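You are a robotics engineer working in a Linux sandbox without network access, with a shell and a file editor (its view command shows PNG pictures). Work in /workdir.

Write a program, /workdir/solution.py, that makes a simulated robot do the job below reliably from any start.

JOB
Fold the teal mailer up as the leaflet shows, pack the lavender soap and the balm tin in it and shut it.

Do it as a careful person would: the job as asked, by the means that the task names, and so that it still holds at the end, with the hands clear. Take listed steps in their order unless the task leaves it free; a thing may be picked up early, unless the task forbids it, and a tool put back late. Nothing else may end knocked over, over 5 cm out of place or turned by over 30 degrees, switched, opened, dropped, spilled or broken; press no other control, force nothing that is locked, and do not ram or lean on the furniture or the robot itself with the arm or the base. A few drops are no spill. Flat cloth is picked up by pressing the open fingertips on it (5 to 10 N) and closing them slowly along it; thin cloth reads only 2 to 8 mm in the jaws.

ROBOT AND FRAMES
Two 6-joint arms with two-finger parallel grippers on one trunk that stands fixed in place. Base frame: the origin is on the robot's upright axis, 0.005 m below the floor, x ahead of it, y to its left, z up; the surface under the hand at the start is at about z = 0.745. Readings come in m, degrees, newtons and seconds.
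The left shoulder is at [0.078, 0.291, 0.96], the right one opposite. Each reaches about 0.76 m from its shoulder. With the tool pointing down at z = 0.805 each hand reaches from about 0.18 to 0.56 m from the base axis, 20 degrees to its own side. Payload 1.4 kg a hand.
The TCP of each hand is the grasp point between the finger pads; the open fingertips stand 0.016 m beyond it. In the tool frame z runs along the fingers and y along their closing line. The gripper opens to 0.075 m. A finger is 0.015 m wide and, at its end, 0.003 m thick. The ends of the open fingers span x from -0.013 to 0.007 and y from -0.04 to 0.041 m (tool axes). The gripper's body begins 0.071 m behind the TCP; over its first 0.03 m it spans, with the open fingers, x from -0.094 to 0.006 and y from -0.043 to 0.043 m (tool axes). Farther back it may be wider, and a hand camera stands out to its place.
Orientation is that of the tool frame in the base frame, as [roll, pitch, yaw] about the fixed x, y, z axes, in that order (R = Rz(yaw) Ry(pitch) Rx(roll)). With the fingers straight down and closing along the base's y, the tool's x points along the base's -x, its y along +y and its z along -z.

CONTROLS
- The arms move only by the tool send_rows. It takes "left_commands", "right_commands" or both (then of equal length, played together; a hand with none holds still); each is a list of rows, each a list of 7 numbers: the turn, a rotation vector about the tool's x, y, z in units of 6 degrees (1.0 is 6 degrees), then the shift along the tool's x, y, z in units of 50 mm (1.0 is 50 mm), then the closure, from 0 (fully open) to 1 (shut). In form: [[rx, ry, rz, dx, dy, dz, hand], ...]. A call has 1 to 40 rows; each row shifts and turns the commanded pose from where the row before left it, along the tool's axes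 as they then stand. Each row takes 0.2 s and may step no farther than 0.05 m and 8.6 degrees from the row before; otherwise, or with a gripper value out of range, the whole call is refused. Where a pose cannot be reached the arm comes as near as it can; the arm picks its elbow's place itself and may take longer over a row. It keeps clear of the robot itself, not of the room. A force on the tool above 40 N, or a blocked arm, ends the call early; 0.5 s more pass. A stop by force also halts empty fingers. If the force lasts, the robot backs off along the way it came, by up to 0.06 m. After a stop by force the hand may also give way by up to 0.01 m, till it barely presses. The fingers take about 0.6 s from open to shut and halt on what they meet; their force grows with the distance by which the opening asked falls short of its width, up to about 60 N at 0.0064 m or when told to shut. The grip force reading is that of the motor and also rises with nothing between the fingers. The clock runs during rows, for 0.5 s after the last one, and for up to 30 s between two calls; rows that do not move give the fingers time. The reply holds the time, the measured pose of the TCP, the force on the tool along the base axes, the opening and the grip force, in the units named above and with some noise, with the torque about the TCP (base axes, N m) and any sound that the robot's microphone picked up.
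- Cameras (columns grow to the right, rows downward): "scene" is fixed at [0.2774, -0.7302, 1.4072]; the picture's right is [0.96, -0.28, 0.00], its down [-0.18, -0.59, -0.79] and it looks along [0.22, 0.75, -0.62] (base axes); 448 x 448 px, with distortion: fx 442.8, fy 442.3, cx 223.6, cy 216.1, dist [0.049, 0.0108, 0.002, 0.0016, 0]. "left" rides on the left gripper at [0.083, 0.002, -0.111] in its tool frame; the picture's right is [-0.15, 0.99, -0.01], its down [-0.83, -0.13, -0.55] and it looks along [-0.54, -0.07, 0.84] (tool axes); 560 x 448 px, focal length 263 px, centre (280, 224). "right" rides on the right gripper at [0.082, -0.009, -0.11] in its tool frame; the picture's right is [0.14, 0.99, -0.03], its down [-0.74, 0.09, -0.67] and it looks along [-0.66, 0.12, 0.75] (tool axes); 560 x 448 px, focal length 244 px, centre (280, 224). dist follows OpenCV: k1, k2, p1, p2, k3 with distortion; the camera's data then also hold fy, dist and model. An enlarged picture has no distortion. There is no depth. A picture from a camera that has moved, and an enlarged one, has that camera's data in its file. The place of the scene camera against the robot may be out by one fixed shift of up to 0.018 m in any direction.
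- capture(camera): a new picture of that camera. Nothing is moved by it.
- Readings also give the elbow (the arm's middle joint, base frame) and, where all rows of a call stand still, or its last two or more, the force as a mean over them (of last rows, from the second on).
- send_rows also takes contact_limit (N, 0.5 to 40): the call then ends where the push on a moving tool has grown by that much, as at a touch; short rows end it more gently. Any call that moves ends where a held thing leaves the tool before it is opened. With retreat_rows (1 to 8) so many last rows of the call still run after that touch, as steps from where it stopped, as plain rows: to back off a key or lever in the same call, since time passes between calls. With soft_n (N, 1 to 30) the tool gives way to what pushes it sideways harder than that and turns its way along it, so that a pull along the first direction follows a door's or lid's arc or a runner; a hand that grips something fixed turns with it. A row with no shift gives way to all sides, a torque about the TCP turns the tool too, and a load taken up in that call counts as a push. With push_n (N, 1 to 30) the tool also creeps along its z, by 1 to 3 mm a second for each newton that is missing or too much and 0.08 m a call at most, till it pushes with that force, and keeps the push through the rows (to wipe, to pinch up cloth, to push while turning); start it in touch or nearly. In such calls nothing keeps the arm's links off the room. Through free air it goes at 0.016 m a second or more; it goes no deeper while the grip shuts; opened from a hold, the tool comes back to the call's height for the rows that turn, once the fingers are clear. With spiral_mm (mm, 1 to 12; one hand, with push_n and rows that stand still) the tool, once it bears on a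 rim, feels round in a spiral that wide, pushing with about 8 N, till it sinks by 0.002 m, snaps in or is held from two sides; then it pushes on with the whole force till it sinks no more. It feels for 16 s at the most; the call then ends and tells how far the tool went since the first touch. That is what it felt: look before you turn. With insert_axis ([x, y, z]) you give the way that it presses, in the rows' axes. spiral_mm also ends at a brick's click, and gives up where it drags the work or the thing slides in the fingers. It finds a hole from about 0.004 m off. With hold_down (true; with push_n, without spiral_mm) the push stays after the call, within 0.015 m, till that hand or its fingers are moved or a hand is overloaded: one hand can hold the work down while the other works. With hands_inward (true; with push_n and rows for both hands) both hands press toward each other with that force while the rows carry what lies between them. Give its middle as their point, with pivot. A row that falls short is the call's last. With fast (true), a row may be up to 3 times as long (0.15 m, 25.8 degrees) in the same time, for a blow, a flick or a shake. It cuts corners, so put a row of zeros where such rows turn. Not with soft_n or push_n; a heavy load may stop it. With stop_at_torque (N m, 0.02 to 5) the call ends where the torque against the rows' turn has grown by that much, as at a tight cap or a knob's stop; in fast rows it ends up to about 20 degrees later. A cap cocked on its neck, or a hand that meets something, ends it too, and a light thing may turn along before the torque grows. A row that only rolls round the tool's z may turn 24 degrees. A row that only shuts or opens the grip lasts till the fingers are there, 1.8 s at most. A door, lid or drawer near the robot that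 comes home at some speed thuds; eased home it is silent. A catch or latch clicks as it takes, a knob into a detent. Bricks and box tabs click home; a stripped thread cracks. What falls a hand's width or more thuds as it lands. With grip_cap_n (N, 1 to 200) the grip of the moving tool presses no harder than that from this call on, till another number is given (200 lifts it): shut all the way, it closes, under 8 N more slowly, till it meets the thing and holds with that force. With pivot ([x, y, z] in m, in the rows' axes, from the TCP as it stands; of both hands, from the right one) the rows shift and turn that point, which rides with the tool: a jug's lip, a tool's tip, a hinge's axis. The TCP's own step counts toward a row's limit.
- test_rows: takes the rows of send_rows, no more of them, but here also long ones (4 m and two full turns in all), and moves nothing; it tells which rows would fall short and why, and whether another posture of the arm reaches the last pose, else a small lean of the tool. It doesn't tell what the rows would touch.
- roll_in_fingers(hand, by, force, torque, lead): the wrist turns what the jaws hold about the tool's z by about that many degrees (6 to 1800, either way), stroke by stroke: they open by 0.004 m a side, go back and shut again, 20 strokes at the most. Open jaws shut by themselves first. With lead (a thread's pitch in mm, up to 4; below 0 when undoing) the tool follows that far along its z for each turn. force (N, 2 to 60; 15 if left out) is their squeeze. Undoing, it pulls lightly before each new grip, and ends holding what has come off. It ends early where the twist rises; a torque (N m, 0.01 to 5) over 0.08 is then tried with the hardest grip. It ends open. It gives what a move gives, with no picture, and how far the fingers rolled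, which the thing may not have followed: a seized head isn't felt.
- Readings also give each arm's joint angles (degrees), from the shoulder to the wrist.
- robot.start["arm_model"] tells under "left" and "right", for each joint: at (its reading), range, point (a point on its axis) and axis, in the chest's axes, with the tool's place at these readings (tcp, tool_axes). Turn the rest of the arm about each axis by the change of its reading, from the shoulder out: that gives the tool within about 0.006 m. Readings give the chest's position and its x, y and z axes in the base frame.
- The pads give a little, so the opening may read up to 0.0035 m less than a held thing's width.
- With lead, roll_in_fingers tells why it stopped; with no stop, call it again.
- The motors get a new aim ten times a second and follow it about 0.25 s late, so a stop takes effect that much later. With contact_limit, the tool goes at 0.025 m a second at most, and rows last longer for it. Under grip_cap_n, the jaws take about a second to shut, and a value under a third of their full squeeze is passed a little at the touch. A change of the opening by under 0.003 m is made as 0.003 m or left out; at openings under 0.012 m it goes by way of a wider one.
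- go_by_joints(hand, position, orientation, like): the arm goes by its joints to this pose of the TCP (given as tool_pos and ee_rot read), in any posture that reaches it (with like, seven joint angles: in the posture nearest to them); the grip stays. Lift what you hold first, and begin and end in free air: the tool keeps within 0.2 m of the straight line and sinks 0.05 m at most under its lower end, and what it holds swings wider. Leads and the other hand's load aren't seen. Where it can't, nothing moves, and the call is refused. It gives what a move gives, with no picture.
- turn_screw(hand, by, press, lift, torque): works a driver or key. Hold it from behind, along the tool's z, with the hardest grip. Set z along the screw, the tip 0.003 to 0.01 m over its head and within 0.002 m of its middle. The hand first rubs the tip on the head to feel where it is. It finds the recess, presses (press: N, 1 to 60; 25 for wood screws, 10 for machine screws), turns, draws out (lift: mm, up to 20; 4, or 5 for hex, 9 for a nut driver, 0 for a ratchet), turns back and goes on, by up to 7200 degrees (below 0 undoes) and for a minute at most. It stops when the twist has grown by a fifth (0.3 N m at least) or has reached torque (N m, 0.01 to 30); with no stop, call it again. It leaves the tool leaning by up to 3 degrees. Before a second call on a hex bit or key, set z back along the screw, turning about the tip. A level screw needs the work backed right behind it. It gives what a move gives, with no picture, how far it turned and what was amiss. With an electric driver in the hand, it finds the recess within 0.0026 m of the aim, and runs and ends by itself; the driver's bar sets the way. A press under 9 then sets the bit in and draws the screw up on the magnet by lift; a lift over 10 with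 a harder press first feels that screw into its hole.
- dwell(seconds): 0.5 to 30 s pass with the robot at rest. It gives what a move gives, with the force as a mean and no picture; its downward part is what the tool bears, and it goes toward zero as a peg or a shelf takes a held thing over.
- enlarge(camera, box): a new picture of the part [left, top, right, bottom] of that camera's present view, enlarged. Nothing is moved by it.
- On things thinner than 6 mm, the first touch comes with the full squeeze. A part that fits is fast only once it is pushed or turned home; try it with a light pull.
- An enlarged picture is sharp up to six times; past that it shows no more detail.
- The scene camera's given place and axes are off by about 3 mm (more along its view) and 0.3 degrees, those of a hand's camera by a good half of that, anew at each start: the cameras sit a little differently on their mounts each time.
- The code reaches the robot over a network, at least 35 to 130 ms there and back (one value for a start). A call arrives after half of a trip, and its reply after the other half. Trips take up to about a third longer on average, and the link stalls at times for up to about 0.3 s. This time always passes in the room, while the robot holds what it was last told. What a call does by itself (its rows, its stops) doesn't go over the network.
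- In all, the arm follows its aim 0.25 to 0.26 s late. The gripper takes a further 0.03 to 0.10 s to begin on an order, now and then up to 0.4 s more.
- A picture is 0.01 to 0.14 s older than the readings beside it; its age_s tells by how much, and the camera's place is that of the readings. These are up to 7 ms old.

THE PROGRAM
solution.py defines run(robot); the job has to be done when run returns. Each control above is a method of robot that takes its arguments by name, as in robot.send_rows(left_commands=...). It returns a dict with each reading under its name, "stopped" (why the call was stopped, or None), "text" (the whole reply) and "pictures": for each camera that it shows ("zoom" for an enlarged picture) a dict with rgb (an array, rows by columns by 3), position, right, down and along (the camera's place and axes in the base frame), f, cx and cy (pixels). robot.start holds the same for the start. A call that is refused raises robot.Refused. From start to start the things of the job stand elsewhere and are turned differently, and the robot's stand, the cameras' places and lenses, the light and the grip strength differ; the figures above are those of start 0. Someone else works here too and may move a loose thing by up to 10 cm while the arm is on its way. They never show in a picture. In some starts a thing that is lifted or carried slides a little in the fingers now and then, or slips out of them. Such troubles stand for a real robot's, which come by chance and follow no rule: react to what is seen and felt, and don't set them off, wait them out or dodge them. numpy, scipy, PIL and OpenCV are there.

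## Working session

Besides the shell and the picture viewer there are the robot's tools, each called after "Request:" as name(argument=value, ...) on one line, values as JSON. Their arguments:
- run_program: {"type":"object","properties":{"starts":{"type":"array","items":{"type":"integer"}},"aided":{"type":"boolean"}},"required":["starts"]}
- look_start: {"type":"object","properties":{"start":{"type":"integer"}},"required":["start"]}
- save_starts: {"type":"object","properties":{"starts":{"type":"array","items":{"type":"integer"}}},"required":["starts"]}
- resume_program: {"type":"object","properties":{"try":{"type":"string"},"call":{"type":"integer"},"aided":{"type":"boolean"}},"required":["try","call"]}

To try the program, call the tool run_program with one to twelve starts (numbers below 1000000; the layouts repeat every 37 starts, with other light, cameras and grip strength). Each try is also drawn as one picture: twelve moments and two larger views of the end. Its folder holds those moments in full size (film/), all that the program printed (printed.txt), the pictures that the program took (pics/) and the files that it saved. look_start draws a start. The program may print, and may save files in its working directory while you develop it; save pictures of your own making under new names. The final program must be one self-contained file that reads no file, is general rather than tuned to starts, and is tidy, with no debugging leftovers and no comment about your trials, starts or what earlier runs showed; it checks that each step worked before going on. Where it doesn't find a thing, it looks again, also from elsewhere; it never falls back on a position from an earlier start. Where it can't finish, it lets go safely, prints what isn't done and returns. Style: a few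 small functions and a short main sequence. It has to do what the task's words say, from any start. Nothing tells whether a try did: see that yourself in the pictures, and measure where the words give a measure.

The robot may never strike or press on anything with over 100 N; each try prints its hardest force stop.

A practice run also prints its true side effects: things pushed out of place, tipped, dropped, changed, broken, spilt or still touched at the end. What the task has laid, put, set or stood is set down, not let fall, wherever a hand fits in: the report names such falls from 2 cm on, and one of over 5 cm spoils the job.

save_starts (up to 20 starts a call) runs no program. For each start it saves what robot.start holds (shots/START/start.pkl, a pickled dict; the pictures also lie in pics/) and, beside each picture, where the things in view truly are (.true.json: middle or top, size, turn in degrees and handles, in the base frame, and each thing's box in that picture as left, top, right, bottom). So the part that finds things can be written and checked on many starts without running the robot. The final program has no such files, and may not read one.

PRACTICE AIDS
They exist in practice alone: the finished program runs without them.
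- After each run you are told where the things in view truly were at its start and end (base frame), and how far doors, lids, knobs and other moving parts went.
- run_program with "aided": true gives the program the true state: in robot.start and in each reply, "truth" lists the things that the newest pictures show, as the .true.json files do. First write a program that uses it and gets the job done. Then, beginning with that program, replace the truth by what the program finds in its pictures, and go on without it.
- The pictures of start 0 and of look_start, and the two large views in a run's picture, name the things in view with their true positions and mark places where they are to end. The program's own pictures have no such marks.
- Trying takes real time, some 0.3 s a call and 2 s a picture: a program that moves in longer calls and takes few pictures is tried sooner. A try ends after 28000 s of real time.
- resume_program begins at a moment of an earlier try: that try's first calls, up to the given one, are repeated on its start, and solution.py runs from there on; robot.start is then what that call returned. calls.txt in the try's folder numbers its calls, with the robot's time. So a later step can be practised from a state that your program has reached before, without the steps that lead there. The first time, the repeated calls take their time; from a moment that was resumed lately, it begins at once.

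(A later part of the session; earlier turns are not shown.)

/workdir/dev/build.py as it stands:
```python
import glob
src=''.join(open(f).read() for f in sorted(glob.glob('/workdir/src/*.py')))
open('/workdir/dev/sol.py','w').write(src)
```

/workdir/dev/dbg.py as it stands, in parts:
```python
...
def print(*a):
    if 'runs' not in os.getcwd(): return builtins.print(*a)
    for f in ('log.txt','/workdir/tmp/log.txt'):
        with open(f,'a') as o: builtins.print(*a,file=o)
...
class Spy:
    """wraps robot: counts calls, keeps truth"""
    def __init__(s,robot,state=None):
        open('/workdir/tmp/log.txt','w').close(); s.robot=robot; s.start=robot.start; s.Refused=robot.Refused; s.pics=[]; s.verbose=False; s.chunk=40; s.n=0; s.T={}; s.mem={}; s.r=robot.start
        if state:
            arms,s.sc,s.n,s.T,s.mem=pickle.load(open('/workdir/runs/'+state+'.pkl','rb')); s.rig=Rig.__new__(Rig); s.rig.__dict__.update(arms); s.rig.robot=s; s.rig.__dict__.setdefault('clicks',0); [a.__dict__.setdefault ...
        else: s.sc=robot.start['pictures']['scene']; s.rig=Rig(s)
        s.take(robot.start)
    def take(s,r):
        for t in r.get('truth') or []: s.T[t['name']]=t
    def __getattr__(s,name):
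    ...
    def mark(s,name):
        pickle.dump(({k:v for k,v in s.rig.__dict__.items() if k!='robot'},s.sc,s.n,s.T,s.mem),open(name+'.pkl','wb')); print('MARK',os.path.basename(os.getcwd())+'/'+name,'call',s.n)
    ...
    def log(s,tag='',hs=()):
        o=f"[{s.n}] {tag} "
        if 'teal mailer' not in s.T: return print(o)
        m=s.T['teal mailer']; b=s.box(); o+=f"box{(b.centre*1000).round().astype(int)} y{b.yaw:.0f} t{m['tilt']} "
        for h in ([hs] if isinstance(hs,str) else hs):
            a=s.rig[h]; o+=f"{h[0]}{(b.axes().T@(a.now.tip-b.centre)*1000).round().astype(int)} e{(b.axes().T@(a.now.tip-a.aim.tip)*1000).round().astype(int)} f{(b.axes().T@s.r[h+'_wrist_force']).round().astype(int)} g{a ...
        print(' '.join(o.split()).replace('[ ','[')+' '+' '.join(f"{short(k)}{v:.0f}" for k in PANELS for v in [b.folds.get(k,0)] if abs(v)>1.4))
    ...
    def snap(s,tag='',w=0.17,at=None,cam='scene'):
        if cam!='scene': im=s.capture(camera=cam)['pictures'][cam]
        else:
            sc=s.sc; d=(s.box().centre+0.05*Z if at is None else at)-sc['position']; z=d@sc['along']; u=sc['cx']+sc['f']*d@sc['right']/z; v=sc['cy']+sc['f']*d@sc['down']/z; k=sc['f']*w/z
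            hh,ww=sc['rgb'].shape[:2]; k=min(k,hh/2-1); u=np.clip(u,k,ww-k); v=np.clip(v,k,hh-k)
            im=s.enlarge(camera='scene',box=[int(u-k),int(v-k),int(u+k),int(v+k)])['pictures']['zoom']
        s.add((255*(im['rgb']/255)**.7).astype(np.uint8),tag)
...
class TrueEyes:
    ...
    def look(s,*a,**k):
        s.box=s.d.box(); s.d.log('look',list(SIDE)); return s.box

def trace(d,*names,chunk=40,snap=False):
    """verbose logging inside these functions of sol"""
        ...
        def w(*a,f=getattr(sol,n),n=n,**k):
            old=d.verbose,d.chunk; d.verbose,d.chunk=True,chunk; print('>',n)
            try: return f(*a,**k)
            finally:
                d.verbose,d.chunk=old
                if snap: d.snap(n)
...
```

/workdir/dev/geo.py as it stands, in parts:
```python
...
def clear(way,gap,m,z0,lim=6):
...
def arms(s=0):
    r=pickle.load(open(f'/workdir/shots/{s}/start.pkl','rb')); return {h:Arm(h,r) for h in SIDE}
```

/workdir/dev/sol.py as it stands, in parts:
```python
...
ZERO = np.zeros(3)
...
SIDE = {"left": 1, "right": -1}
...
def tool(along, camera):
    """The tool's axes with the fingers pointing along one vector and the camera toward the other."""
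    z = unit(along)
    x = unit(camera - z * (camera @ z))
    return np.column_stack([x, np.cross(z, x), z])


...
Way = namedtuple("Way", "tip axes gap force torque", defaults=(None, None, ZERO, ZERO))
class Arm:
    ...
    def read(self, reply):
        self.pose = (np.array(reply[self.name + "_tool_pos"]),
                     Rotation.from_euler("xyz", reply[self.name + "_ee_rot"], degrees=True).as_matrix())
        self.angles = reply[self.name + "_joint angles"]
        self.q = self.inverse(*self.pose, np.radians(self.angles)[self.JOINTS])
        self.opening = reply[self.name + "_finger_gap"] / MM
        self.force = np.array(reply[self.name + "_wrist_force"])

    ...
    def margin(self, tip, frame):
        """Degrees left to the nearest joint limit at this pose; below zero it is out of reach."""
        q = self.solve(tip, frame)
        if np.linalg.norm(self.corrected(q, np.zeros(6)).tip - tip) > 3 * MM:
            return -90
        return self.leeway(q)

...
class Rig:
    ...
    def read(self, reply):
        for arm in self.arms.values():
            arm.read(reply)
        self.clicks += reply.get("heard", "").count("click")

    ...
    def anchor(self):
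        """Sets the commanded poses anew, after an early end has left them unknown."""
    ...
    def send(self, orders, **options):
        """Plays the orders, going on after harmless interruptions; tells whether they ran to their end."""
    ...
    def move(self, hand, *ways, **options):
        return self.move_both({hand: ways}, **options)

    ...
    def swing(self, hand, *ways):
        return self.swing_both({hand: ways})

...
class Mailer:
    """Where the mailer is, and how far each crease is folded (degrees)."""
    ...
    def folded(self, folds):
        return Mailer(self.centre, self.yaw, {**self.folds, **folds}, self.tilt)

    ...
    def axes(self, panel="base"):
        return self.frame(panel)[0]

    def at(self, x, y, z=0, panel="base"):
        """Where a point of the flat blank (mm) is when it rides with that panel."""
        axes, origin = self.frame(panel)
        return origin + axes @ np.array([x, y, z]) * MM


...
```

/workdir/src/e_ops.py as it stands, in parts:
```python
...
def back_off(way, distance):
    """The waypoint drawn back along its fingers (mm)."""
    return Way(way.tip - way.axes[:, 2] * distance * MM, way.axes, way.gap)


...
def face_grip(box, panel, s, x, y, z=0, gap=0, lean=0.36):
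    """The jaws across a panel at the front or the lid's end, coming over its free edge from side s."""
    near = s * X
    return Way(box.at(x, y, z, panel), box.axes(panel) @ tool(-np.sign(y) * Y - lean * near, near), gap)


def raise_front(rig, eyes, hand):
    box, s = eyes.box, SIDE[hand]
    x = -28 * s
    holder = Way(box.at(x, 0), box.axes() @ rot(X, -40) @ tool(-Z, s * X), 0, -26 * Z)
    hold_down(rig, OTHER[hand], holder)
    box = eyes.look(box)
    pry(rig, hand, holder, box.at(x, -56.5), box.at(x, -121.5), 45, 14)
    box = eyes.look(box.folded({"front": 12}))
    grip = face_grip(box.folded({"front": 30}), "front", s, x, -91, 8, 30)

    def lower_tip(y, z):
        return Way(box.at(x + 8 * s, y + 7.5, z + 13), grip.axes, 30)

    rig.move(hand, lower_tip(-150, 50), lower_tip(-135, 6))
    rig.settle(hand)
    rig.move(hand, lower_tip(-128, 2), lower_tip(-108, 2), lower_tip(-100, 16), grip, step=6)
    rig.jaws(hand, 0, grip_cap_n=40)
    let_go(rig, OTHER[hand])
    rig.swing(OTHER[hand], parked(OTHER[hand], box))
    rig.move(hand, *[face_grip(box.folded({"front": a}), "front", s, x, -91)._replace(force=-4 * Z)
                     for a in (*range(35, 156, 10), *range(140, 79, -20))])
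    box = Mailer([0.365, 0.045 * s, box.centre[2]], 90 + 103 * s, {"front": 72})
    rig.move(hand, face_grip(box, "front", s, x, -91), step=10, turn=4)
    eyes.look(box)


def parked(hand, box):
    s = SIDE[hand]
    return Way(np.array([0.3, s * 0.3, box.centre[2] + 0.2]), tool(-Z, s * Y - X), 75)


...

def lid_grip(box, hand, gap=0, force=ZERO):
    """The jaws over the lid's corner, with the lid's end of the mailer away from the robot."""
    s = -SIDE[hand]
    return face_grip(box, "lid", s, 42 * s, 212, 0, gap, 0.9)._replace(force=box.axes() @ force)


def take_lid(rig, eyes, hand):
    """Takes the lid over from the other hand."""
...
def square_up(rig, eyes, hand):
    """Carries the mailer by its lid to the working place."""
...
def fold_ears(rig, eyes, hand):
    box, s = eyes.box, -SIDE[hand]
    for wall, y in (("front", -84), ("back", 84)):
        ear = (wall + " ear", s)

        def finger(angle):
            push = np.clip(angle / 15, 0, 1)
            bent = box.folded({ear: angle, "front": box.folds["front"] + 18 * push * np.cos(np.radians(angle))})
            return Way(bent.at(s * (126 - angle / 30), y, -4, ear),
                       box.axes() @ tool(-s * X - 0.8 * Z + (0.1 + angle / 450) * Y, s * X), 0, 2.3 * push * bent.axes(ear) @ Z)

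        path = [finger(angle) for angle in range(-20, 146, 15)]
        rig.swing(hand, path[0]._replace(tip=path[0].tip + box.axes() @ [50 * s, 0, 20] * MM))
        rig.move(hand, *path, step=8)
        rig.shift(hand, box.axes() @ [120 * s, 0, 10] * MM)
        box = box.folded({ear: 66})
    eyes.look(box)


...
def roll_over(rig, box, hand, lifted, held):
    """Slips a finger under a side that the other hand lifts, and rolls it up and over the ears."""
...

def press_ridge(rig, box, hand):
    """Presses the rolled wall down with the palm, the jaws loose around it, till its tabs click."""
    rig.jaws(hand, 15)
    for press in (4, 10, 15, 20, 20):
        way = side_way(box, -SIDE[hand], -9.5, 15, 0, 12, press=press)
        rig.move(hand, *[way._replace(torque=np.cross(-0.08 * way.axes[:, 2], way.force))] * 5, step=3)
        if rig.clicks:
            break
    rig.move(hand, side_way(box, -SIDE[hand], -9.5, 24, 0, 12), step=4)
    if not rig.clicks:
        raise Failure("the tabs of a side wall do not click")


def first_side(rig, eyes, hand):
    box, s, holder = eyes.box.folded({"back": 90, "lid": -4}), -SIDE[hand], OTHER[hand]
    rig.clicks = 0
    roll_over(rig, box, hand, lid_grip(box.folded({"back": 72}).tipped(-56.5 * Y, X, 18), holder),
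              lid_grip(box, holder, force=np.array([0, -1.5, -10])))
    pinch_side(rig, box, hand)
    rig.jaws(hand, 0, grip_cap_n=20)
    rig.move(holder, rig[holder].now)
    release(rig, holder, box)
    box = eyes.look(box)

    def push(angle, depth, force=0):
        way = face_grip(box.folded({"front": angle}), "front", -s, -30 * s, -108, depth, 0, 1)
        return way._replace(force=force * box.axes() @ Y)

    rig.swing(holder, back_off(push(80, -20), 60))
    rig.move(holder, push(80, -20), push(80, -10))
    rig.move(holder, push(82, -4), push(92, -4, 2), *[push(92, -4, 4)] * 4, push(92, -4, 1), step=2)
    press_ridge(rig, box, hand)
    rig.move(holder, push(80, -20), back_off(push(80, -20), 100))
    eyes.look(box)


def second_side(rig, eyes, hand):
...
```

```bash
cd /workdir && cat tmp/log.txt
```

```text
[145] start box[370 61 747] y-166 t0 l[7 -250 199] e[-1 -1 -1] f[1 -1 0] g75.1 r[37 90 158] e[-9 -2 5] f[0 -1 3] g2.0 F72 B80 L2
> square_up
[146] . box[362 62 747] y-144 t0 r[36 88 165] e[46 -48 10] f[2 -1 4] g2.3 F72 B76 L7
[147] . box[368 38 747] y-121 t0 r[37 78 165] e[11 -33 10] f[1 -2 2] g2.3 F71 B76 L10 T2
[148] . box[393 10 747] y-98 t0 r[36 63 167] e[-7 0 11] f[1 -2 2] g2.3 F71 B83 L6
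[149] . box[403 2 747] y-90 t0 r[35 58 167] e[-9 11 12] f[1 -1 2] g2.3 F71 B86 L5
[149] look box[403 2 747] y-90 t0 l[-299 -105 199] e[-1 0 -1] f[0 -1 -1] g75.1 r[35 58 167] e[-9 11 12] f[1 -1 2] g2.3 F71 B86 L5
[150] . box[403 1 747] y-89 t0 r[37 65 165] e[-6 1 10] f[1 -1 4] g2.3 F71 B84 L4
[150] look box[403 1 747] y-89 t0 l[-302 -98 199] e[-1 0 -1] f[1 -1 -1] g75.1 r[37 65 165] e[-6 1 10] f[1 -1 4] g2.3 F71 B84 L4
MARK 058_start0/a call 150
> fold_ears
[151] . box[403 1 747] y-89 t0 l[-221 -72 76] e[-49 11 35] f[0 0 1] g2.0 F71 B84 L4
[152] . box[403 1 747] y-89 t0 l[-176 -90 36] e[-4 -7 -5] f[1 0 0] g0.0 F71 B84 L4
[153] . box[403 1 747] y-89 t0 l[-130 -84 21] e[-73 -32 -15] f[0 0 0] g0.0 F71 B84 L4
[154] . box[403 1 748] y-89 t1 l[-125 -48 27] e[-67 4 -8] f[-1 -2 0] g0.0 F84 B85 L4 fe-16
[155] . box[403 1 747] y-89 t0 l[-104 -28 35] e[-46 24 -1] f[-1 0 -1] g0.0 F85 B84 L4 fe-62
[156] . box[403 1 747] y-89 t0 l[-74 -37 41] e[-17 14 5] f[-1 1 -2] g0.0 F64 B84 L5 fe-113
[157] . box[403 1 747] y-89 t0 l[-57 -61 32] e[1 -9 -4] f[-1 0 2] g0.0 F53 B84 L5 fe-155
[158] . box[403 1 747] y-89 t0 l[-181 -49 45] e[-4 2 -1] f[0 0 -2] g0.0 F56 B84 L5 fe-79
[159] . box[403 1 747] y-89 t0 l[-174 87 44] e[-2 10 -1] f[0 -1 0] g0.0 F56 B84 L5 fe-79
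[160] . box[403 0 747] y-89 t0 l[-136 78 28] e[-77 43 -2] f[-4 0 1] g0.0 F56 B84 L5 fe-79
[161] . box[400 -2 747] y-87 t0 l[-130 56 24] e[-70 16 -6] f[-2 4 -1] g0.0 F56 B86 L3 fe-79 be-16 w-25
[162] . box[400 -2 747] y-87 t0 l[-108 28 28] e[-48 -12 -2] f[-1 2 0] g0.0 F56 B86 L2 fe-79 be-59 w-61
[163] . box[399 -4 747] y-88 t0 l[-81 29 32] e[-19 -11 2] f[-3 -1 2] g0.0 F56 B81 L8 fe-79 be-100 w-73
[164] . box[399 -4 747] y-88 t0 l[-61 41 31] e[1 1 1] f[-3 -3 2] g0.0 F56 B75 L14 fe-79 be-136 w-96
[165] . box[399 -4 747] y-89 t0 l[-186 41 37] e[-3 1 -3] f[0 -1 -1] g0.0 F56 B75 L15 fe-79 be-68 w-47
[165] look box[399 -4 747] y-89 t0 l[-186 41 37] e[-3 1 -3] f[0 -1 -1] g0.0 r[35 72 163] e[-3 4 8] f[2 -1 6] g2.3 F56 B75 L15 fe-79 be-68 w-47
MARK 058_start0/b call 166
[175] look box[400 -4 747] y-88 t0 l[-55 75 146] e[-1 2 -8] f[-2 0 4] g2.3 r[293 -115 199] e[-1 -8 -1] f[-1 1 1] g75.1 F56 B75 L14 fe-79 be-68 w-16
MARK 058_start0/c call 176
```

```bash
cd /workdir && python3 - <<'E'
p='/workdir/dev/dbg.py'; s=open(p).read()
s=s.replace("        s.take(robot.start)\n","        s.take(robot.start)\n        if state: s.rig.read(robot.start); s.rig.anchor(); s.rig.send({h:[a.wanted] for h,a in s.rig.arms.items()})\n")
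open(p,'w').write(s)
E
cat > tmp/t.py <<'E'
import sys; sys.path.insert(0,'/workdir/dev')
from geo import *
A=arms(); s=-1; hand='left'
box=Mailer([0.39,0,0.747],-90,{'front':72,'back':80,'lid':5})
for wall,y in(('front',-86),('back',88)):
  ear=(wall+' ear',s)
  for slope,y0,y1,tw in ((0.8,0.1,0.4,0),(0.65,0.1,0.4,0),(0.65,0.1,0.6,0.4),(0.7,0.,0.7,0.5),(0.6,0.,0.7,0.7),(0.6,0.,0.9,1.0),(0.5,0,1,1.5)):
    print(wall,slope,y0,y1,tw)
    for a in(-20,20,60,100,135):
        b=box.folded({ear:a}); w=Way(b.at(s*(126-a/30),y,-4,ear),box.axes()@tool(-s*X-slope*Z+(y0+(y1-y0)*a/135)*Y,s*X+tw*Y))
        print('   ',a,round(A[hand].margin(w.tip,w.axes)),clear(w,0,box.folded({ear:max(a,0)}),0.7455,10))
  box=box.folded({ear:66})
E
python3 tmp/t.py | cut -c1-170 | tail -42
```

```text
back 0.8 0.1 0.4 0
    -20 36 ['f1:back ear- 9', 'f1:wing- 7', 'F1:wing- -3', 'f-1:back ear- 5', 'f-1:wing- 7', 'F-1:back ear- 7', 'F-1:wing- -4', 'plate:wing- -8']
    20 38 ['f1:back ear- -4', 'F1:back ear- 8', 'f-1:back ear- -4', 'F-1:back ear- 8', 'plate:wing- -1']
    60 42 ['f1:back ear- -4', 'f-1:back ear- -4']
    100 38 ['f1:back ear- -1', 'f-1:back ear- -1']
    135 38 ['f1:back ear- 0', 'f-1:back ear- 1', 'plate:front ear- 8']
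back 0.65 0.1 0.4 0
    -20 30 ['f1:back ear- 9', 'f1:wing- 10', 'F1:wing- 1', 'f-1:back ear- 5', 'f-1:wing- 10', 'F-1:back ear- 7', 'F-1:wing- 1', 'plate:wing- 1']
    20 32 ['f1:back ear- -3', 'F1:back ear- 9', 'f-1:back ear- -4', 'F-1:back ear- 9', 'plate:wing- 8']
    60 36 ['f1:back ear- -3', 'f-1:back ear- -3']
    100 34 ['f1:back ear- -1', 'f-1:back ear- -1']
    135 34 ['f1:back ear- 0', 'f-1:back ear- 1', 'plate:front ear- 6']
back 0.65 0.1 0.6 0.4
    -20 2 ['f1:back ear- -1', 'F1:back ear- 5', 'f-1:back ear- -4', 'F-1:back ear- 4', 'plate:wing- 5']
    20 8 ['f1:back ear- -3', 'F1:back ear- 8', 'f-1:back ear- -4', 'F-1:back ear- 8']
    60 18 ['f1:back ear- -3', 'f-1:back ear- -4']
    100 25 ['f1:back ear- -1', 'f-1:back ear- -0', 'F-1:front ear- 4']
    135 25 ['f1:back ear- 1', 'f-1:back ear- 1', 'F-1:front ear- 3', 'plate:front -4', 'plate:front ear- -4']
back 0.7 0.0 0.7 0.5
    -20 -6 ['f1:back ear- 0', 'F1:back ear- 6', 'f-1:back ear- -3', 'F-1:back ear- 5', 'plate:wing- -1']
    20 1 ['f1:back ear- -3', 'F1:back ear- 8', 'f-1:back ear- -4', 'F-1:back ear- 8']
    60 14 ['f1:back ear- -4', 'f-1:back ear- -3']
    100 24 ['f1:back ear- -1', 'f-1:back ear- -0', 'F-1:front ear- 3']
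    135 23 ['f1:back ear- 1', 'f-1:back ear- 1', 'F-1:front ear- 1', 'plate:front -9', 'plate:front ear- -8']
back 0.6 0.0 0.7 0.7
    -20 -23 ['f1:back ear- -3', 'F1:back ear- 6', 'f-1:back ear- -4', 'F-1:back ear- 6']
    20 -11 ['f1:back ear- -3', 'F1:back ear- 9', 'f-1:back ear- -3', 'F-1:back ear- 9']
    60 6 ['f1:back ear- -3', 'f-1:back ear- -3']
    100 18 ['f1:back ear- -1', 'F1:front ear- 8', 'f-1:back ear- -0', 'F-1:front ear- -4']
    135 13 ['f1:back ear- 1', 'f-1:back ear- 1', 'F-1:front 2', 'F-1:front ear- -4', 'plate:front -11', 'plate:front ear- -9']
back 0.6 0.0 0.9 1.0
    -20 -37 ['f1:back ear- -3', 'F1:back ear- 6', 'f-1:back ear- -4', 'F-1:back ear- 6']
    20 -17 ['f1:back ear- -4', 'F1:back ear- 9', 'f-1:back ear- -3', 'F-1:back ear- 9']
    60 4 ['f1:back ear- -3', 'f-1:back ear- -3']
    100 11 ['f1:back ear- -1', 'F1:front ear- 2', 'f-1:back ear- -1', 'F-1:front 8', 'F-1:front ear- -8']
    135 3 ['f1:back ear- 1', 'F1:front 5', 'F1:front ear- 6', 'f-1:back ear- 2', 'F-1:front -2', 'F-1:front ear- -5', 'plate:front -14', 'plate:front ear- -14', 'motor:fr
back 0.5 0 1 1.5
    -20 -55 ['f1:back ear- -3', 'F1:back ear- 7', 'f-1:back ear- -4', 'F-1:back ear- 7']
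    20 -25 ['f1:back ear- -4', 'F1:back ear- 10', 'f-1:back ear- -3', 'F-1:back ear- 10']
    60 1 ['f1:back ear- -3', 'f-1:back ear- -3']
    100 -4 ['f1:back ear- -1', 'F1:front 4', 'F1:front ear- -8', 'f-1:back ear- -0', 'F-1:front 4', 'F-1:front ear- -8', 'plate:front 8', 'plate:front ear- 9']
    135 -9 ['f1:back ear- 1', 'F1:front -1', 'F1:front ear- 0', 'f-1:back ear- 2', 'F-1:front -4', 'F-1:front ear- -7', 'plate:front -14', 'plate:front ear- -14', 'motor:
```

```bash
cd /workdir && python3 - <<'E'
p='/workdir/src/e_ops.py'; s=open(p).read()
s=s.replace('(("front", -84), ("back", 84))','(("front", -89), ("back", 91))')
s=s.replace('tool(-s * X - 0.8 * Z + (0.1 + angle / 450) * Y, s * X)','tool(-s * X - 0.63 * Z + (0.13 + angle / 450) * Y, s * X + 0.1 * Y)')
s=s.replace('for angle in range(-20, 146, 15)]','for angle in range(-15, 136, 15)]')
a=s.index('    def push(angle, depth, force=0):'); b=s.index('    press_ridge(rig, box, hand)\n    rig.move(holder, push')
s=s[:a]+'''    push_front(rig, box, holder, 92, 4)
    press_ridge(rig, box, hand)
    rig.move(holder, front_push(box, holder, 80, -20), back_off(front_push(box, holder, 80, -20), 100))
'''+s[s.index('    eyes.look(box)',b):]
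s=s.replace('def first_side(','''def front_push(box, hand, angle, depth, force=0):
    s = -SIDE[hand]
    return face_grip(box.folded({"front": angle}), "front", s, 30 * s, -108, depth, 0, 1)._replace(force=force * box.axes() @ Y)


def push_front(rig, box, hand, angle, force):
    start = front_push(box, hand, 80, 0)
    start = start._replace(tip=front_push(box, hand, box.folds["front"], -16).tip)
    rig.swing(hand, back_off(start, 100))
    rig.move(hand, start)
    rig.move(hand, front_push(box, hand, 80, -4), step=5)
    rig.move(hand, *[front_push(box, hand, angle, -4, force * part) for part in (0.5, 1, 1, 1, 1, 0.25)], step=2)


def first_side(''')
s=s.replace('''    rig.clicks = 0
    roll_over(rig, box, hand, lid_grip(''','''    rig.clicks = 0
    push_front(rig, box, hand, 88, 1)
    rig.move(hand, front_push(box, hand, 80, -28), back_off(front_push(box, hand, 80, -28), 100))
    roll_over(rig, box, hand, lid_grip(''')
s=s.replace('''def lid_grip(box, hand, gap=0, force=ZERO):''','''def lid_grip(box, hand, gap=0, force=ZERO):''').replace('face_grip(box, "lid", s, 42 * s, 212, 0, gap, 0.9)._replace','face_grip(box, "lid", s, (48 - 6 * s) * s, 212, 0, gap, 0.9)._replace')
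open(p,'w').write(s)
E
cat > solution.py <<'E'
import sys; sys.path.insert(0,'/workdir/dev')
from dbg import *
def run(robot):
    d=Spy(robot,'056_start0/b'); rig=d.rig; eyes=TrueEyes(d); d.log('start',list(SIDE))
    sol.square_up(rig,eyes,'right')
    sol.fold_ears(rig,eyes,'left')
    rig.swing('left',parked('left',eyes.box)); take_lid(rig,eyes,'left'); eyes.look(); square_up(rig,eyes,'left'); fold_ears(rig,eyes,'right'); d.snap(); d.mark('a')
    trace(d,'roll_over','pinch_side','press_ridge','push_front',chunk=12,snap=True)
    first_side(rig,eyes,'right'); d.mark('b')
    second_side(rig,eyes,'left'); d.mark('c')
E
python3 dev/build.py
```

```text
(no output)
```

Request:
resume_program(try="056_start0", call=145, aided=true)

```text
start 0: the program crashed; ended at 469 s after 92 calls; force stops 0; side effects: gift right side is still touched; gift right inner is still touched; gift front is still touched; picture: runs/059_start0/film.png
truly, at the start (base frame, m): teal mailer middle [0.424, 0.087, 0.747], turned 111.0 degrees; lavender soap middle [0.304, -0.266, 0.756], turned 176.0 degrees; teal mailer inside top [0.421, 0.086, 0.748], turned 111.0 degrees; balm tin middle [0.436, 0.391, 0.754], turned -72.0 degrees; teal mailer right back ear middle [0.304, 0.159, 0.747], turned to 0.0 degrees (shut 90.0, open 0.0); teal mailer right lid wing middle [0.224, 0.119, 0.747], turned to 0.0 degrees (shut 90.0, open 0.0); teal mailer right outer wall middle [0.382, 0.201, 0.747], turned to -0.0 degrees (shut 90.0, open 0.0); teal mailer right wall top middle [0.369, 0.234, 0.747], turned to 0.0 degrees (shut 90.0, open 0.0); teal mailer back wall middle [0.341, 0.056, 0.747], turned to -0.0 degrees (shut 90.0, open 0.0); teal mailer left lid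 wing middle [0.295, -0.07, 0.747], turned to 0.0 degrees (shut 90.0, open 0.0); teal mailer right inner wall middle [0.357, 0.267, 0.747], turned to 0.0 degrees (shut 90.0, open 0.0); teal mailer lid middle [0.259, 0.025, 0.747], turned to -0.0 degrees (shut 90.0, open 0.0); teal mailer tuck flap middle [0.181, -0.005, 0.747], turned to -0.0 degrees (shut 90.0, open 0.0); teal mailer left back ear middle [0.381, -0.047, 0.747], turned to 0.0 degrees (shut 90.0, open 0.0); teal mailer right front ear middle [0.468, 0.221, 0.747], turned to -0.0 degrees (shut 90.0, open 0.0); teal mailer front wall middle [0.507, 0.119, 0.747], turned to 0.0 degrees (shut 90.0, open 0.0)
truly, at the end (base frame, m): teal mailer middle [0.379, -0.001, 0.747], turned -96.0 degrees; lavender soap middle [0.475, -0.416, 0.756], turned 143.0 degrees; teal mailer inside top [0.383, -0.002, 0.748], turned -96.0 degrees; balm tin middle [0.436, 0.391, 0.754], turned -72.0 degrees; teal mailer right back ear middle [0.405, -0.09, 0.781], turned to 89.8 degrees (shut 90.0, open 0.0); teal mailer right outer wall middle [0.369, -0.089, 0.78], turned to 90.2 degrees (shut 90.0, open 0.0); teal mailer right inner wall middle [0.37, -0.083, 0.783], turned to 115.6 degrees (shut 90.0, open 0.0); teal mailer right wall top middle [0.37, -0.085, 0.814], turned to 64.2 degrees (shut 90.0, open 0.0); teal mailer front wall middle [0.319, 0.005, 0.779], turned to 82.7 degrees (shut 90.0, open 0.0); teal mailer left front ear middle [0.352, 0.095, 0.781], turned to 72.9 degrees (shut 90.0, open 0.0); teal mailer right front ear middle [0.334, -0.082, 0.781], turned to 89.7 degrees (shut 90.0, open 0.0); teal mailer back wall middle [0.439, -0.008, 0.779], turned to 82.0 degrees (shut 90.0, open 0.0); teal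 mailer right lid wing middle [0.441, -0.109, 0.866], turned to 0.0 degrees (shut 90.0, open 0.0); teal mailer left outer wall middle [0.392, 0.119, 0.747], turned to 0.0 degrees (shut 90.0, open 0.0); teal mailer left back ear middle [0.426, 0.088, 0.781], turned to 68.7 degrees (shut 90.0, open 0.0); teal mailer lid middle [0.452, -0.009, 0.866], turned to -0.4 degrees (shut 90.0, open 0.0)
truly, parts that move: teal mailer right back ear turns from 90 (shut) to 0 (open) degrees: 0 at the start, -1.3 to 136.1 on the way, 89.8 at the end; teal mailer right lid wing turns from 90 (shut) to 0 (open) degrees: 0 at the start, 0 to 0 on the way, 0 at the end; teal mailer right outer wall turns from 90 (shut) to 0 (open) degrees: -0 at the start, -0.2 to 91.9 on the way, 90.2 at the end; teal mailer right wall top turns from 90 (shut) to 0 (open) degrees: 0 at the start, 0 to 66.8 on the way, 64.2 at the end; teal mailer back wall turns from 90 (shut) to 0 (open) degrees: -0 at the start, -0 to 87.7 on the way, 82 at the end; teal mailer left lid wing turns from 90 (shut) to 0 (open) degrees: 0 at the start, 0 to 0.9 on the way, 0.9 at the end; teal mailer right inner wall turns from 90 (shut) to 0 (open) degrees: 0 at the start, 0 to 124.5 on the way, 115.6 at the end; teal mailer lid turns from 90 (shut) to 0 (open) degrees: -0 at the start, -0.4 to 6.4 on the way, -0.4 at the end
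Traceback (most recent call last):
  File "solution.py", line 9, in run
    first_side(rig,eyes,'right'); d.mark('b')
    ~~~~~~~~~~^^^^^^^^^^^^^^^^^^
  File "/workdir/dev/sol.py", line 666, in first_side
    press_ridge(rig, box, hand)
    ~~~~~~~~~~~^^^^^^^^^^^^^^^^
  File "/workdir/dev/dbg.py", line 109, in w
    try: return f(*a,**k)
                ~^^^^^^^^
  File "/workdir/dev/sol.py", line 635, in press_ridge
    raise Failure("the tabs of a side wall do not click")
sol.Failure: the tabs of a side wall do not click
```

```bash
cd /workdir && cat tmp/log.txt
```

```text
[148] start box[370 61 747] y-166 t0 l[9 -250 199] e[1 -1 -1] f[2 0 -1] g75.1 r[36 83 167] e[-10 -8 14] f[-1 0 3] g2.3 F72 B80 L2
[149] look box[406 1 748] y-91 t0 l[-299 -111 199] e[-1 -2 0] f[0 -2 -1] g75.1 r[35 55 166] e[-8 11 12] f[1 -2 1] g2.3 F71 B88 L4
[150] look box[406 0 747] y-89 t0 l[-302 -104 200] e[-1 -2 0] f[1 -1 -1] g75.1 r[37 64 165] e[-6 0 9] f[1 -2 4] g2.3 F71 B86 L3
[156] look box[405 -1 747] y-89 t0 l[-185 33 44] e[-2 0 -3] f[0 0 -2] g0.0 r[36 64 165] e[-5 -1 9] f[1 -2 6] g2.3 F56 B86 L2 fe-73 be-69
[165] look box[406 -1 747] y-88 t0 l[-54 64 151] e[-1 1 -4] f[0 1 2] g2.0 r[293 -114 199] e[-4 -1 -1] f[1 2 0] g75.1 F56 B85 L3 fe-73 be-69
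[166] look box[389 1 748] y-90 t1 l[-54 63 153] e[-2 2 -2] f[1 2 0] g2.0 r[299 -92 199] e[-1 0 0] f[-1 1 1] g75.1 F56 B85 L3 fe-73 be-69
[167] look box[388 2 747] y-89 t0 l[-55 65 151] e[-3 -1 -5] f[0 -1 2] g2.0 r[300 -92 200] e[-1 0 0] f[0 1 1] g75.1 F56 B86 L3 fe-73 be-69
[173] look box[388 3 747] y-89 t0 l[-56 65 150] e[-5 -2 -6] f[-2 -1 4] g2.0 r[187 33 45] e[3 3 -1] f[0 0 -1] g0.0 F56 B86 L2 fe+75 be+68 fe-73 be-69
MARK 059_start0/a call 174
> push_front
[175] . box[388 3 747] y-89 t0 r[97 -108 104] e[-4 2 1] f[1 2 0] g0.0 F56 B86 L2 fe+75 be+68 fe-73 be-69
[176] . box[388 3 747] y-89 t0 r[32 -100 33] e[2 -1 -1] f[1 -2 1] g0.0 F58 B86 L2 fe+75 be+68 fe-73 be-69
[177] . box[388 3 747] y-89 t0 r[31 -75 48] e[1 -5 -2] f[0 -1 -1] g0.0 F80 B86 L2 fe+75 be+68 fe-73 be-69
[178] . box[388 3 747] y-89 t0 r[30 -63 50] e[0 0 -1] f[1 -1 1] g0.0 F92 B86 L2 fe+75 be+68 fe-73 be-69
> roll_over
[181] . box[381 4 764] y-89 t18 l[-56 65 170] e[-3 1 -4] f[0 0 -1] g2.0 F72 B68 fe+75 be+68 fe-73 be-69
[182] . box[379 4 764] y-89 t18 r[229 20 56] e[-30 -14 3] f[0 -1 1] g0.0 F72 B68 fe+75 be+68 fe-73 be-69
[183] . box[378 4 764] y-89 t18 r[261 35 48] e[1 0 -5] f[0 -1 0] g0.0 F72 B68 fe+75 be+68 fe-73 be-69
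[184] . box[378 4 764] y-89 t18 r[243 30 -15] e[-1 -5 -5] f[1 1 1] g0.0 F72 B68 fe+75 be+68 fe-73 be-69
[185] . box[378 4 764] y-89 t18 r[246 39 -11] e[1 4 -1] f[0 -1 0] g0.0 F72 B68 fe+75 be+68 fe-73 be-69
[186] . box[378 4 764] y-89 t18 r[245 36 -11] e[1 1 -1] f[0 1 -1] g0.0 F72 B68 fe+75 be+68 fe-73 be-69
[187] . box[378 4 764] y-89 t18 r[244 33 -10] e[-1 -3 0] f[-1 1 -1] g0.0 F72 B68 fe+75 be+68 fe-73 be-69
[188] . box[378 7 764] y-88 t17 r[212 30 -17] e[4 -2 -5] f[3 -1 -2] g0.0 F72 B68 fe+75 be+68 fe-73 be-69
[189] . box[379 6 747] y-88 t0 l[-54 70 149] e[-4 -2 -6] f[-1 3 11] g2.0 F72 B84 fe+75 be+68 o+7 t+4 i+3 fe-73 be-69
[190] . box[379 6 747] y-88 t0 l[-54 70 149] e[-5 -2 -6] f[0 2 14] g2.0 F72 B84 fe+75 be+68 o+7 t+4 i+3 fe-73 be-69
[191] . box[378 7 747] y-89 t0 r[149 35 96] e[51 0 3] f[2 0 -1] g0.0 F72 B80 L6 fe+75 be+80 o+54 t+8 i+7 fe-73 be-69
[192] . box[378 7 747] y-89 t0 r[75 38 109] e[-22 4 15] f[2 0 1] g14.5 F69 B80 L6 fe+94 be+96 o+91 t+17 i+13 fe-73 be-69
[193] . box[378 7 747] y-89 t0 r[99 41 100] e[1 6 7] f[1 0 1] g75.1 F69 B80 L6 fe+94 be+95 o+91 t+19 i+12 fe-73 be-69
[194] . box[378 7 747] y-89 t0 r[69 45 72] e[-7 11 45] f[2 0 3] g67.9 F69 B80 L6 fe+99 be+93 o+91 t+56 i+16 fe-73 be-69
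[195] . box[378 7 747] y-89 t0 r[70 48 44] e[-6 14 17] f[2 -2 5] g42.9 F69 B80 L6 fe+98 be+100 o+92 t+41 i+86 fe-73 be-69
> pinch_side
[197] . box[378 7 747] y-89 t0 r[77 48 41] e[1 14 14] f[3 -1 5] g25.5 F69 B80 L6 fe+89 be+90 o+90 t+34 i+113 fe-73 be-69
[198] . box[378 7 747] y-89 t0 r[77 46 38] e[-4 11 14] f[3 -2 14] g24.1 F69 B80 L6 fe+90 be+90 o+90 t+36 i+114 fe-73 be-69
[199] . box[378 7 747] y-89 t0 r[77 46 38] e[-5 11 14] f[2 -3 12] g24.1 F70 B80 L6 fe+90 be+90 o+90 t+36 i+114 fe-73 be-69
[200] . box[378 7 747] y-89 t0 r[78 46 38] e[-4 11 14] f[1 -2 13] g22.3 F70 B80 L6 fe+90 be+90 o+90 t+36 i+117 fe-73 be-69
[201] . box[378 7 747] y-89 t0 r[78 45 38] e[-5 11 14] f[1 -1 11] g22.0 F70 B80 L6 fe+90 be+90 o+90 t+37 i+116 fe-73 be-69
[202] . box[378 7 747] y-89 t0 r[78 45 38] e[-5 11 14] f[0 -1 11] g22.0 F71 B80 L6 fe+90 be+90 o+90 t+37 i+116 fe-73 be-69
[203] . box[378 7 747] y-89 t0 r[78 45 38] e[-5 11 14] f[0 0 11] g21.7 F71 B80 L6 fe+90 be+90 o+90 t+37 i+116 fe-73 be-69
[204] . box[378 7 747] y-89 t0 r[79 46 37] e[-4 11 14] f[0 -1 10] g20.0 F71 B80 L6 fe+90 be+90 o+90 t+39 i+117 fe-73 be-69
[205] . box[378 7 747] y-88 t0 r[79 45 37] e[-5 11 14] f[0 -1 10] g19.7 F72 B80 L6 fe+90 be+90 o+90 t+40 i+117 fe-73 be-69
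[206] . box[378 7 747] y-88 t0 r[79 45 37] e[-5 11 14] f[-1 0 11] g19.7 F72 B80 L6 fe+90 be+90 o+90 t+40 i+117 fe-73 be-69
[207] . box[378 7 747] y-88 t0 r[80 45 37] e[-5 11 14] f[0 1 11] g19.7 F72 B80 L6 fe+90 be+90 o+90 t+40 i+117 fe-73 be-69
[208] . box[378 7 747] y-89 t0 r[81 46 37] e[-3 11 14] f[0 0 10] g15.9 F73 B80 L6 fe+90 be+90 o+90 t+43 i+121 fe-73 be-69
[209] . box[378 7 747] y-89 t0 r[82 46 37] e[-5 11 13] f[-1 2 8] g15.1 F74 B80 L6 fe+90 be+90 o+90 t+46 i+120 fe-73 be-69
[210] . box[378 7 747] y-89 t0 r[82 45 37] e[-5 11 13] f[-1 2 8] g14.8 F74 B80 L6 fe+90 be+90 o+90 t+46 i+120 fe-73 be-69
[211] . box[378 7 747] y-89 t0 r[82 45 37] e[-5 11 13] f[1 1 8] g14.5 F75 B80 L6 fe+90 be+90 o+90 t+47 i+120 fe-73 be-69
[212] . box[378 7 747] y-89 t0 r[82 45 37] e[-5 11 13] f[-1 2 8] g14.2 F75 B80 L6 fe+90 be+90 o+90 t+48 i+120 fe-73 be-69
[213] . box[378 7 747] y-89 t0 r[82 45 37] e[-5 11 13] f[0 1 8] g13.6 F76 B80 L6 fe+90 be+90 o+90 t+49 i+120 fe-73 be-69
[214] . box[378 7 747] y-89 t0 r[84 46 37] e[-3 11 13] f[-2 4 6] g8.7 F77 B80 L6 fe+90 be+90 o+90 t+53 i+124 fe-73 be-69
[215] . box[378 6 747] y-89 t0 r[84 45 37] e[-5 11 13] f[-2 3 5] g8.4 F78 B80 L6 fe+90 be+90 o+90 t+54 i+124 fe-73 be-69
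[221] look box[377 6 747] y-88 t0 l[-294 -68 200] e[2 1 0] f[0 2 1] g75.1 r[84 46 37] e[-5 11 13] f[0 1 8] g9.0 F80 B81 fe+90 be+90 o+90 t+56 i+122 fe-73 be-69
> push_front
[222] . box[377 6 748] y-88 t1 l[-104 -97 114] e[-3 -4 -3] f[-1 2 0] g0.0 F81 B81 fe+90 be+90 o+90 t+58 i+121 fe-73 be-69
[223] . box[377 6 748] y-88 t1 l[-37 -86 42] e[-7 -5 -5] f[-1 0 0] g0.0 F81 B81 fe+90 be+90 o+90 t+58 i+121 fe-73 be-69
[224] . box[377 6 748] y-88 t1 l[-33 -73 47] e[-3 -3 -2] f[0 -1 1] g0.0 F81 B81 fe+90 be+90 o+90 t+59 i+121 fe-73 be-69
[225] . box[382 6 747] y-92 t0 l[-33 -73 47] e[-7 -8 -4] f[0 -2 1] g0.0 F81 B81 fe+90 be+90 o+90 t+60 i+120 fe-73 be-69
> press_ridge
[227] . box[380 -2 747] y-96 t0 r[82 37 19] e[6 -5 -5] f[0 2 4] g15.1 F81 B81 fe+90 be+90 o+90 t+55 i+120 fe-73 be-69
   # 228 {'stopped': 'stopped in row 5 (right hand): the held thing left the tool; the commanded pose is now the measured one'}
[228] . box[380 -2 747] y-96 t0 r[84 39 20] e[11 7 5] f[2 -1 6] g11.6 F81 B81 fe+90 be+90 o+90 t+58 i+120 fe-73 be-69
[231] . box[380 -2 747] y-96 t0 l[-34 -71 49] e[-4 -5 -3] f[0 -2 1] g0.0 r[83 38 19] e[9 6 4] f[4 1 10] g11.6 F81 B81 fe+90 be+90 o+90 t+60 i+119 fe-73 be-69
[232] . box[380 -1 747] y-96 t0 r[83 37 18] e[9 5 3] f[3 2 13] g11.6 F82 B81 fe+90 be+90 o+90 t+60 i+118 fe-73 be-69
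[233] . box[380 -1 747] y-96 t0 r[83 36 17] e[9 4 2] f[2 1 17] g11.6 F82 B82 fe+90 be+90 o+90 t+63 i+116 fe-73 be-69
[234] . box[380 -1 747] y-96 t0 r[83 34 15] e[9 2 0] f[1 1 22] g11.6 F82 B82 fe+90 be+90 o+90 t+65 i+114 fe-73 be-69
[235] . box[380 -1 747] y-96 t0 r[83 34 15] e[9 2 0] f[2 1 21] g11.3 F82 B82 fe+90 be+90 o+90 t+67 i+113 fe-73 be-69
[236] . box[379 -1 747] y-96 t0 r[84 40 21] e[10 6 -3] f[0 2 -3] g11.3 F83 B82 fe+90 be+90 o+90 t+64 i+116 fe-73 be-69
```

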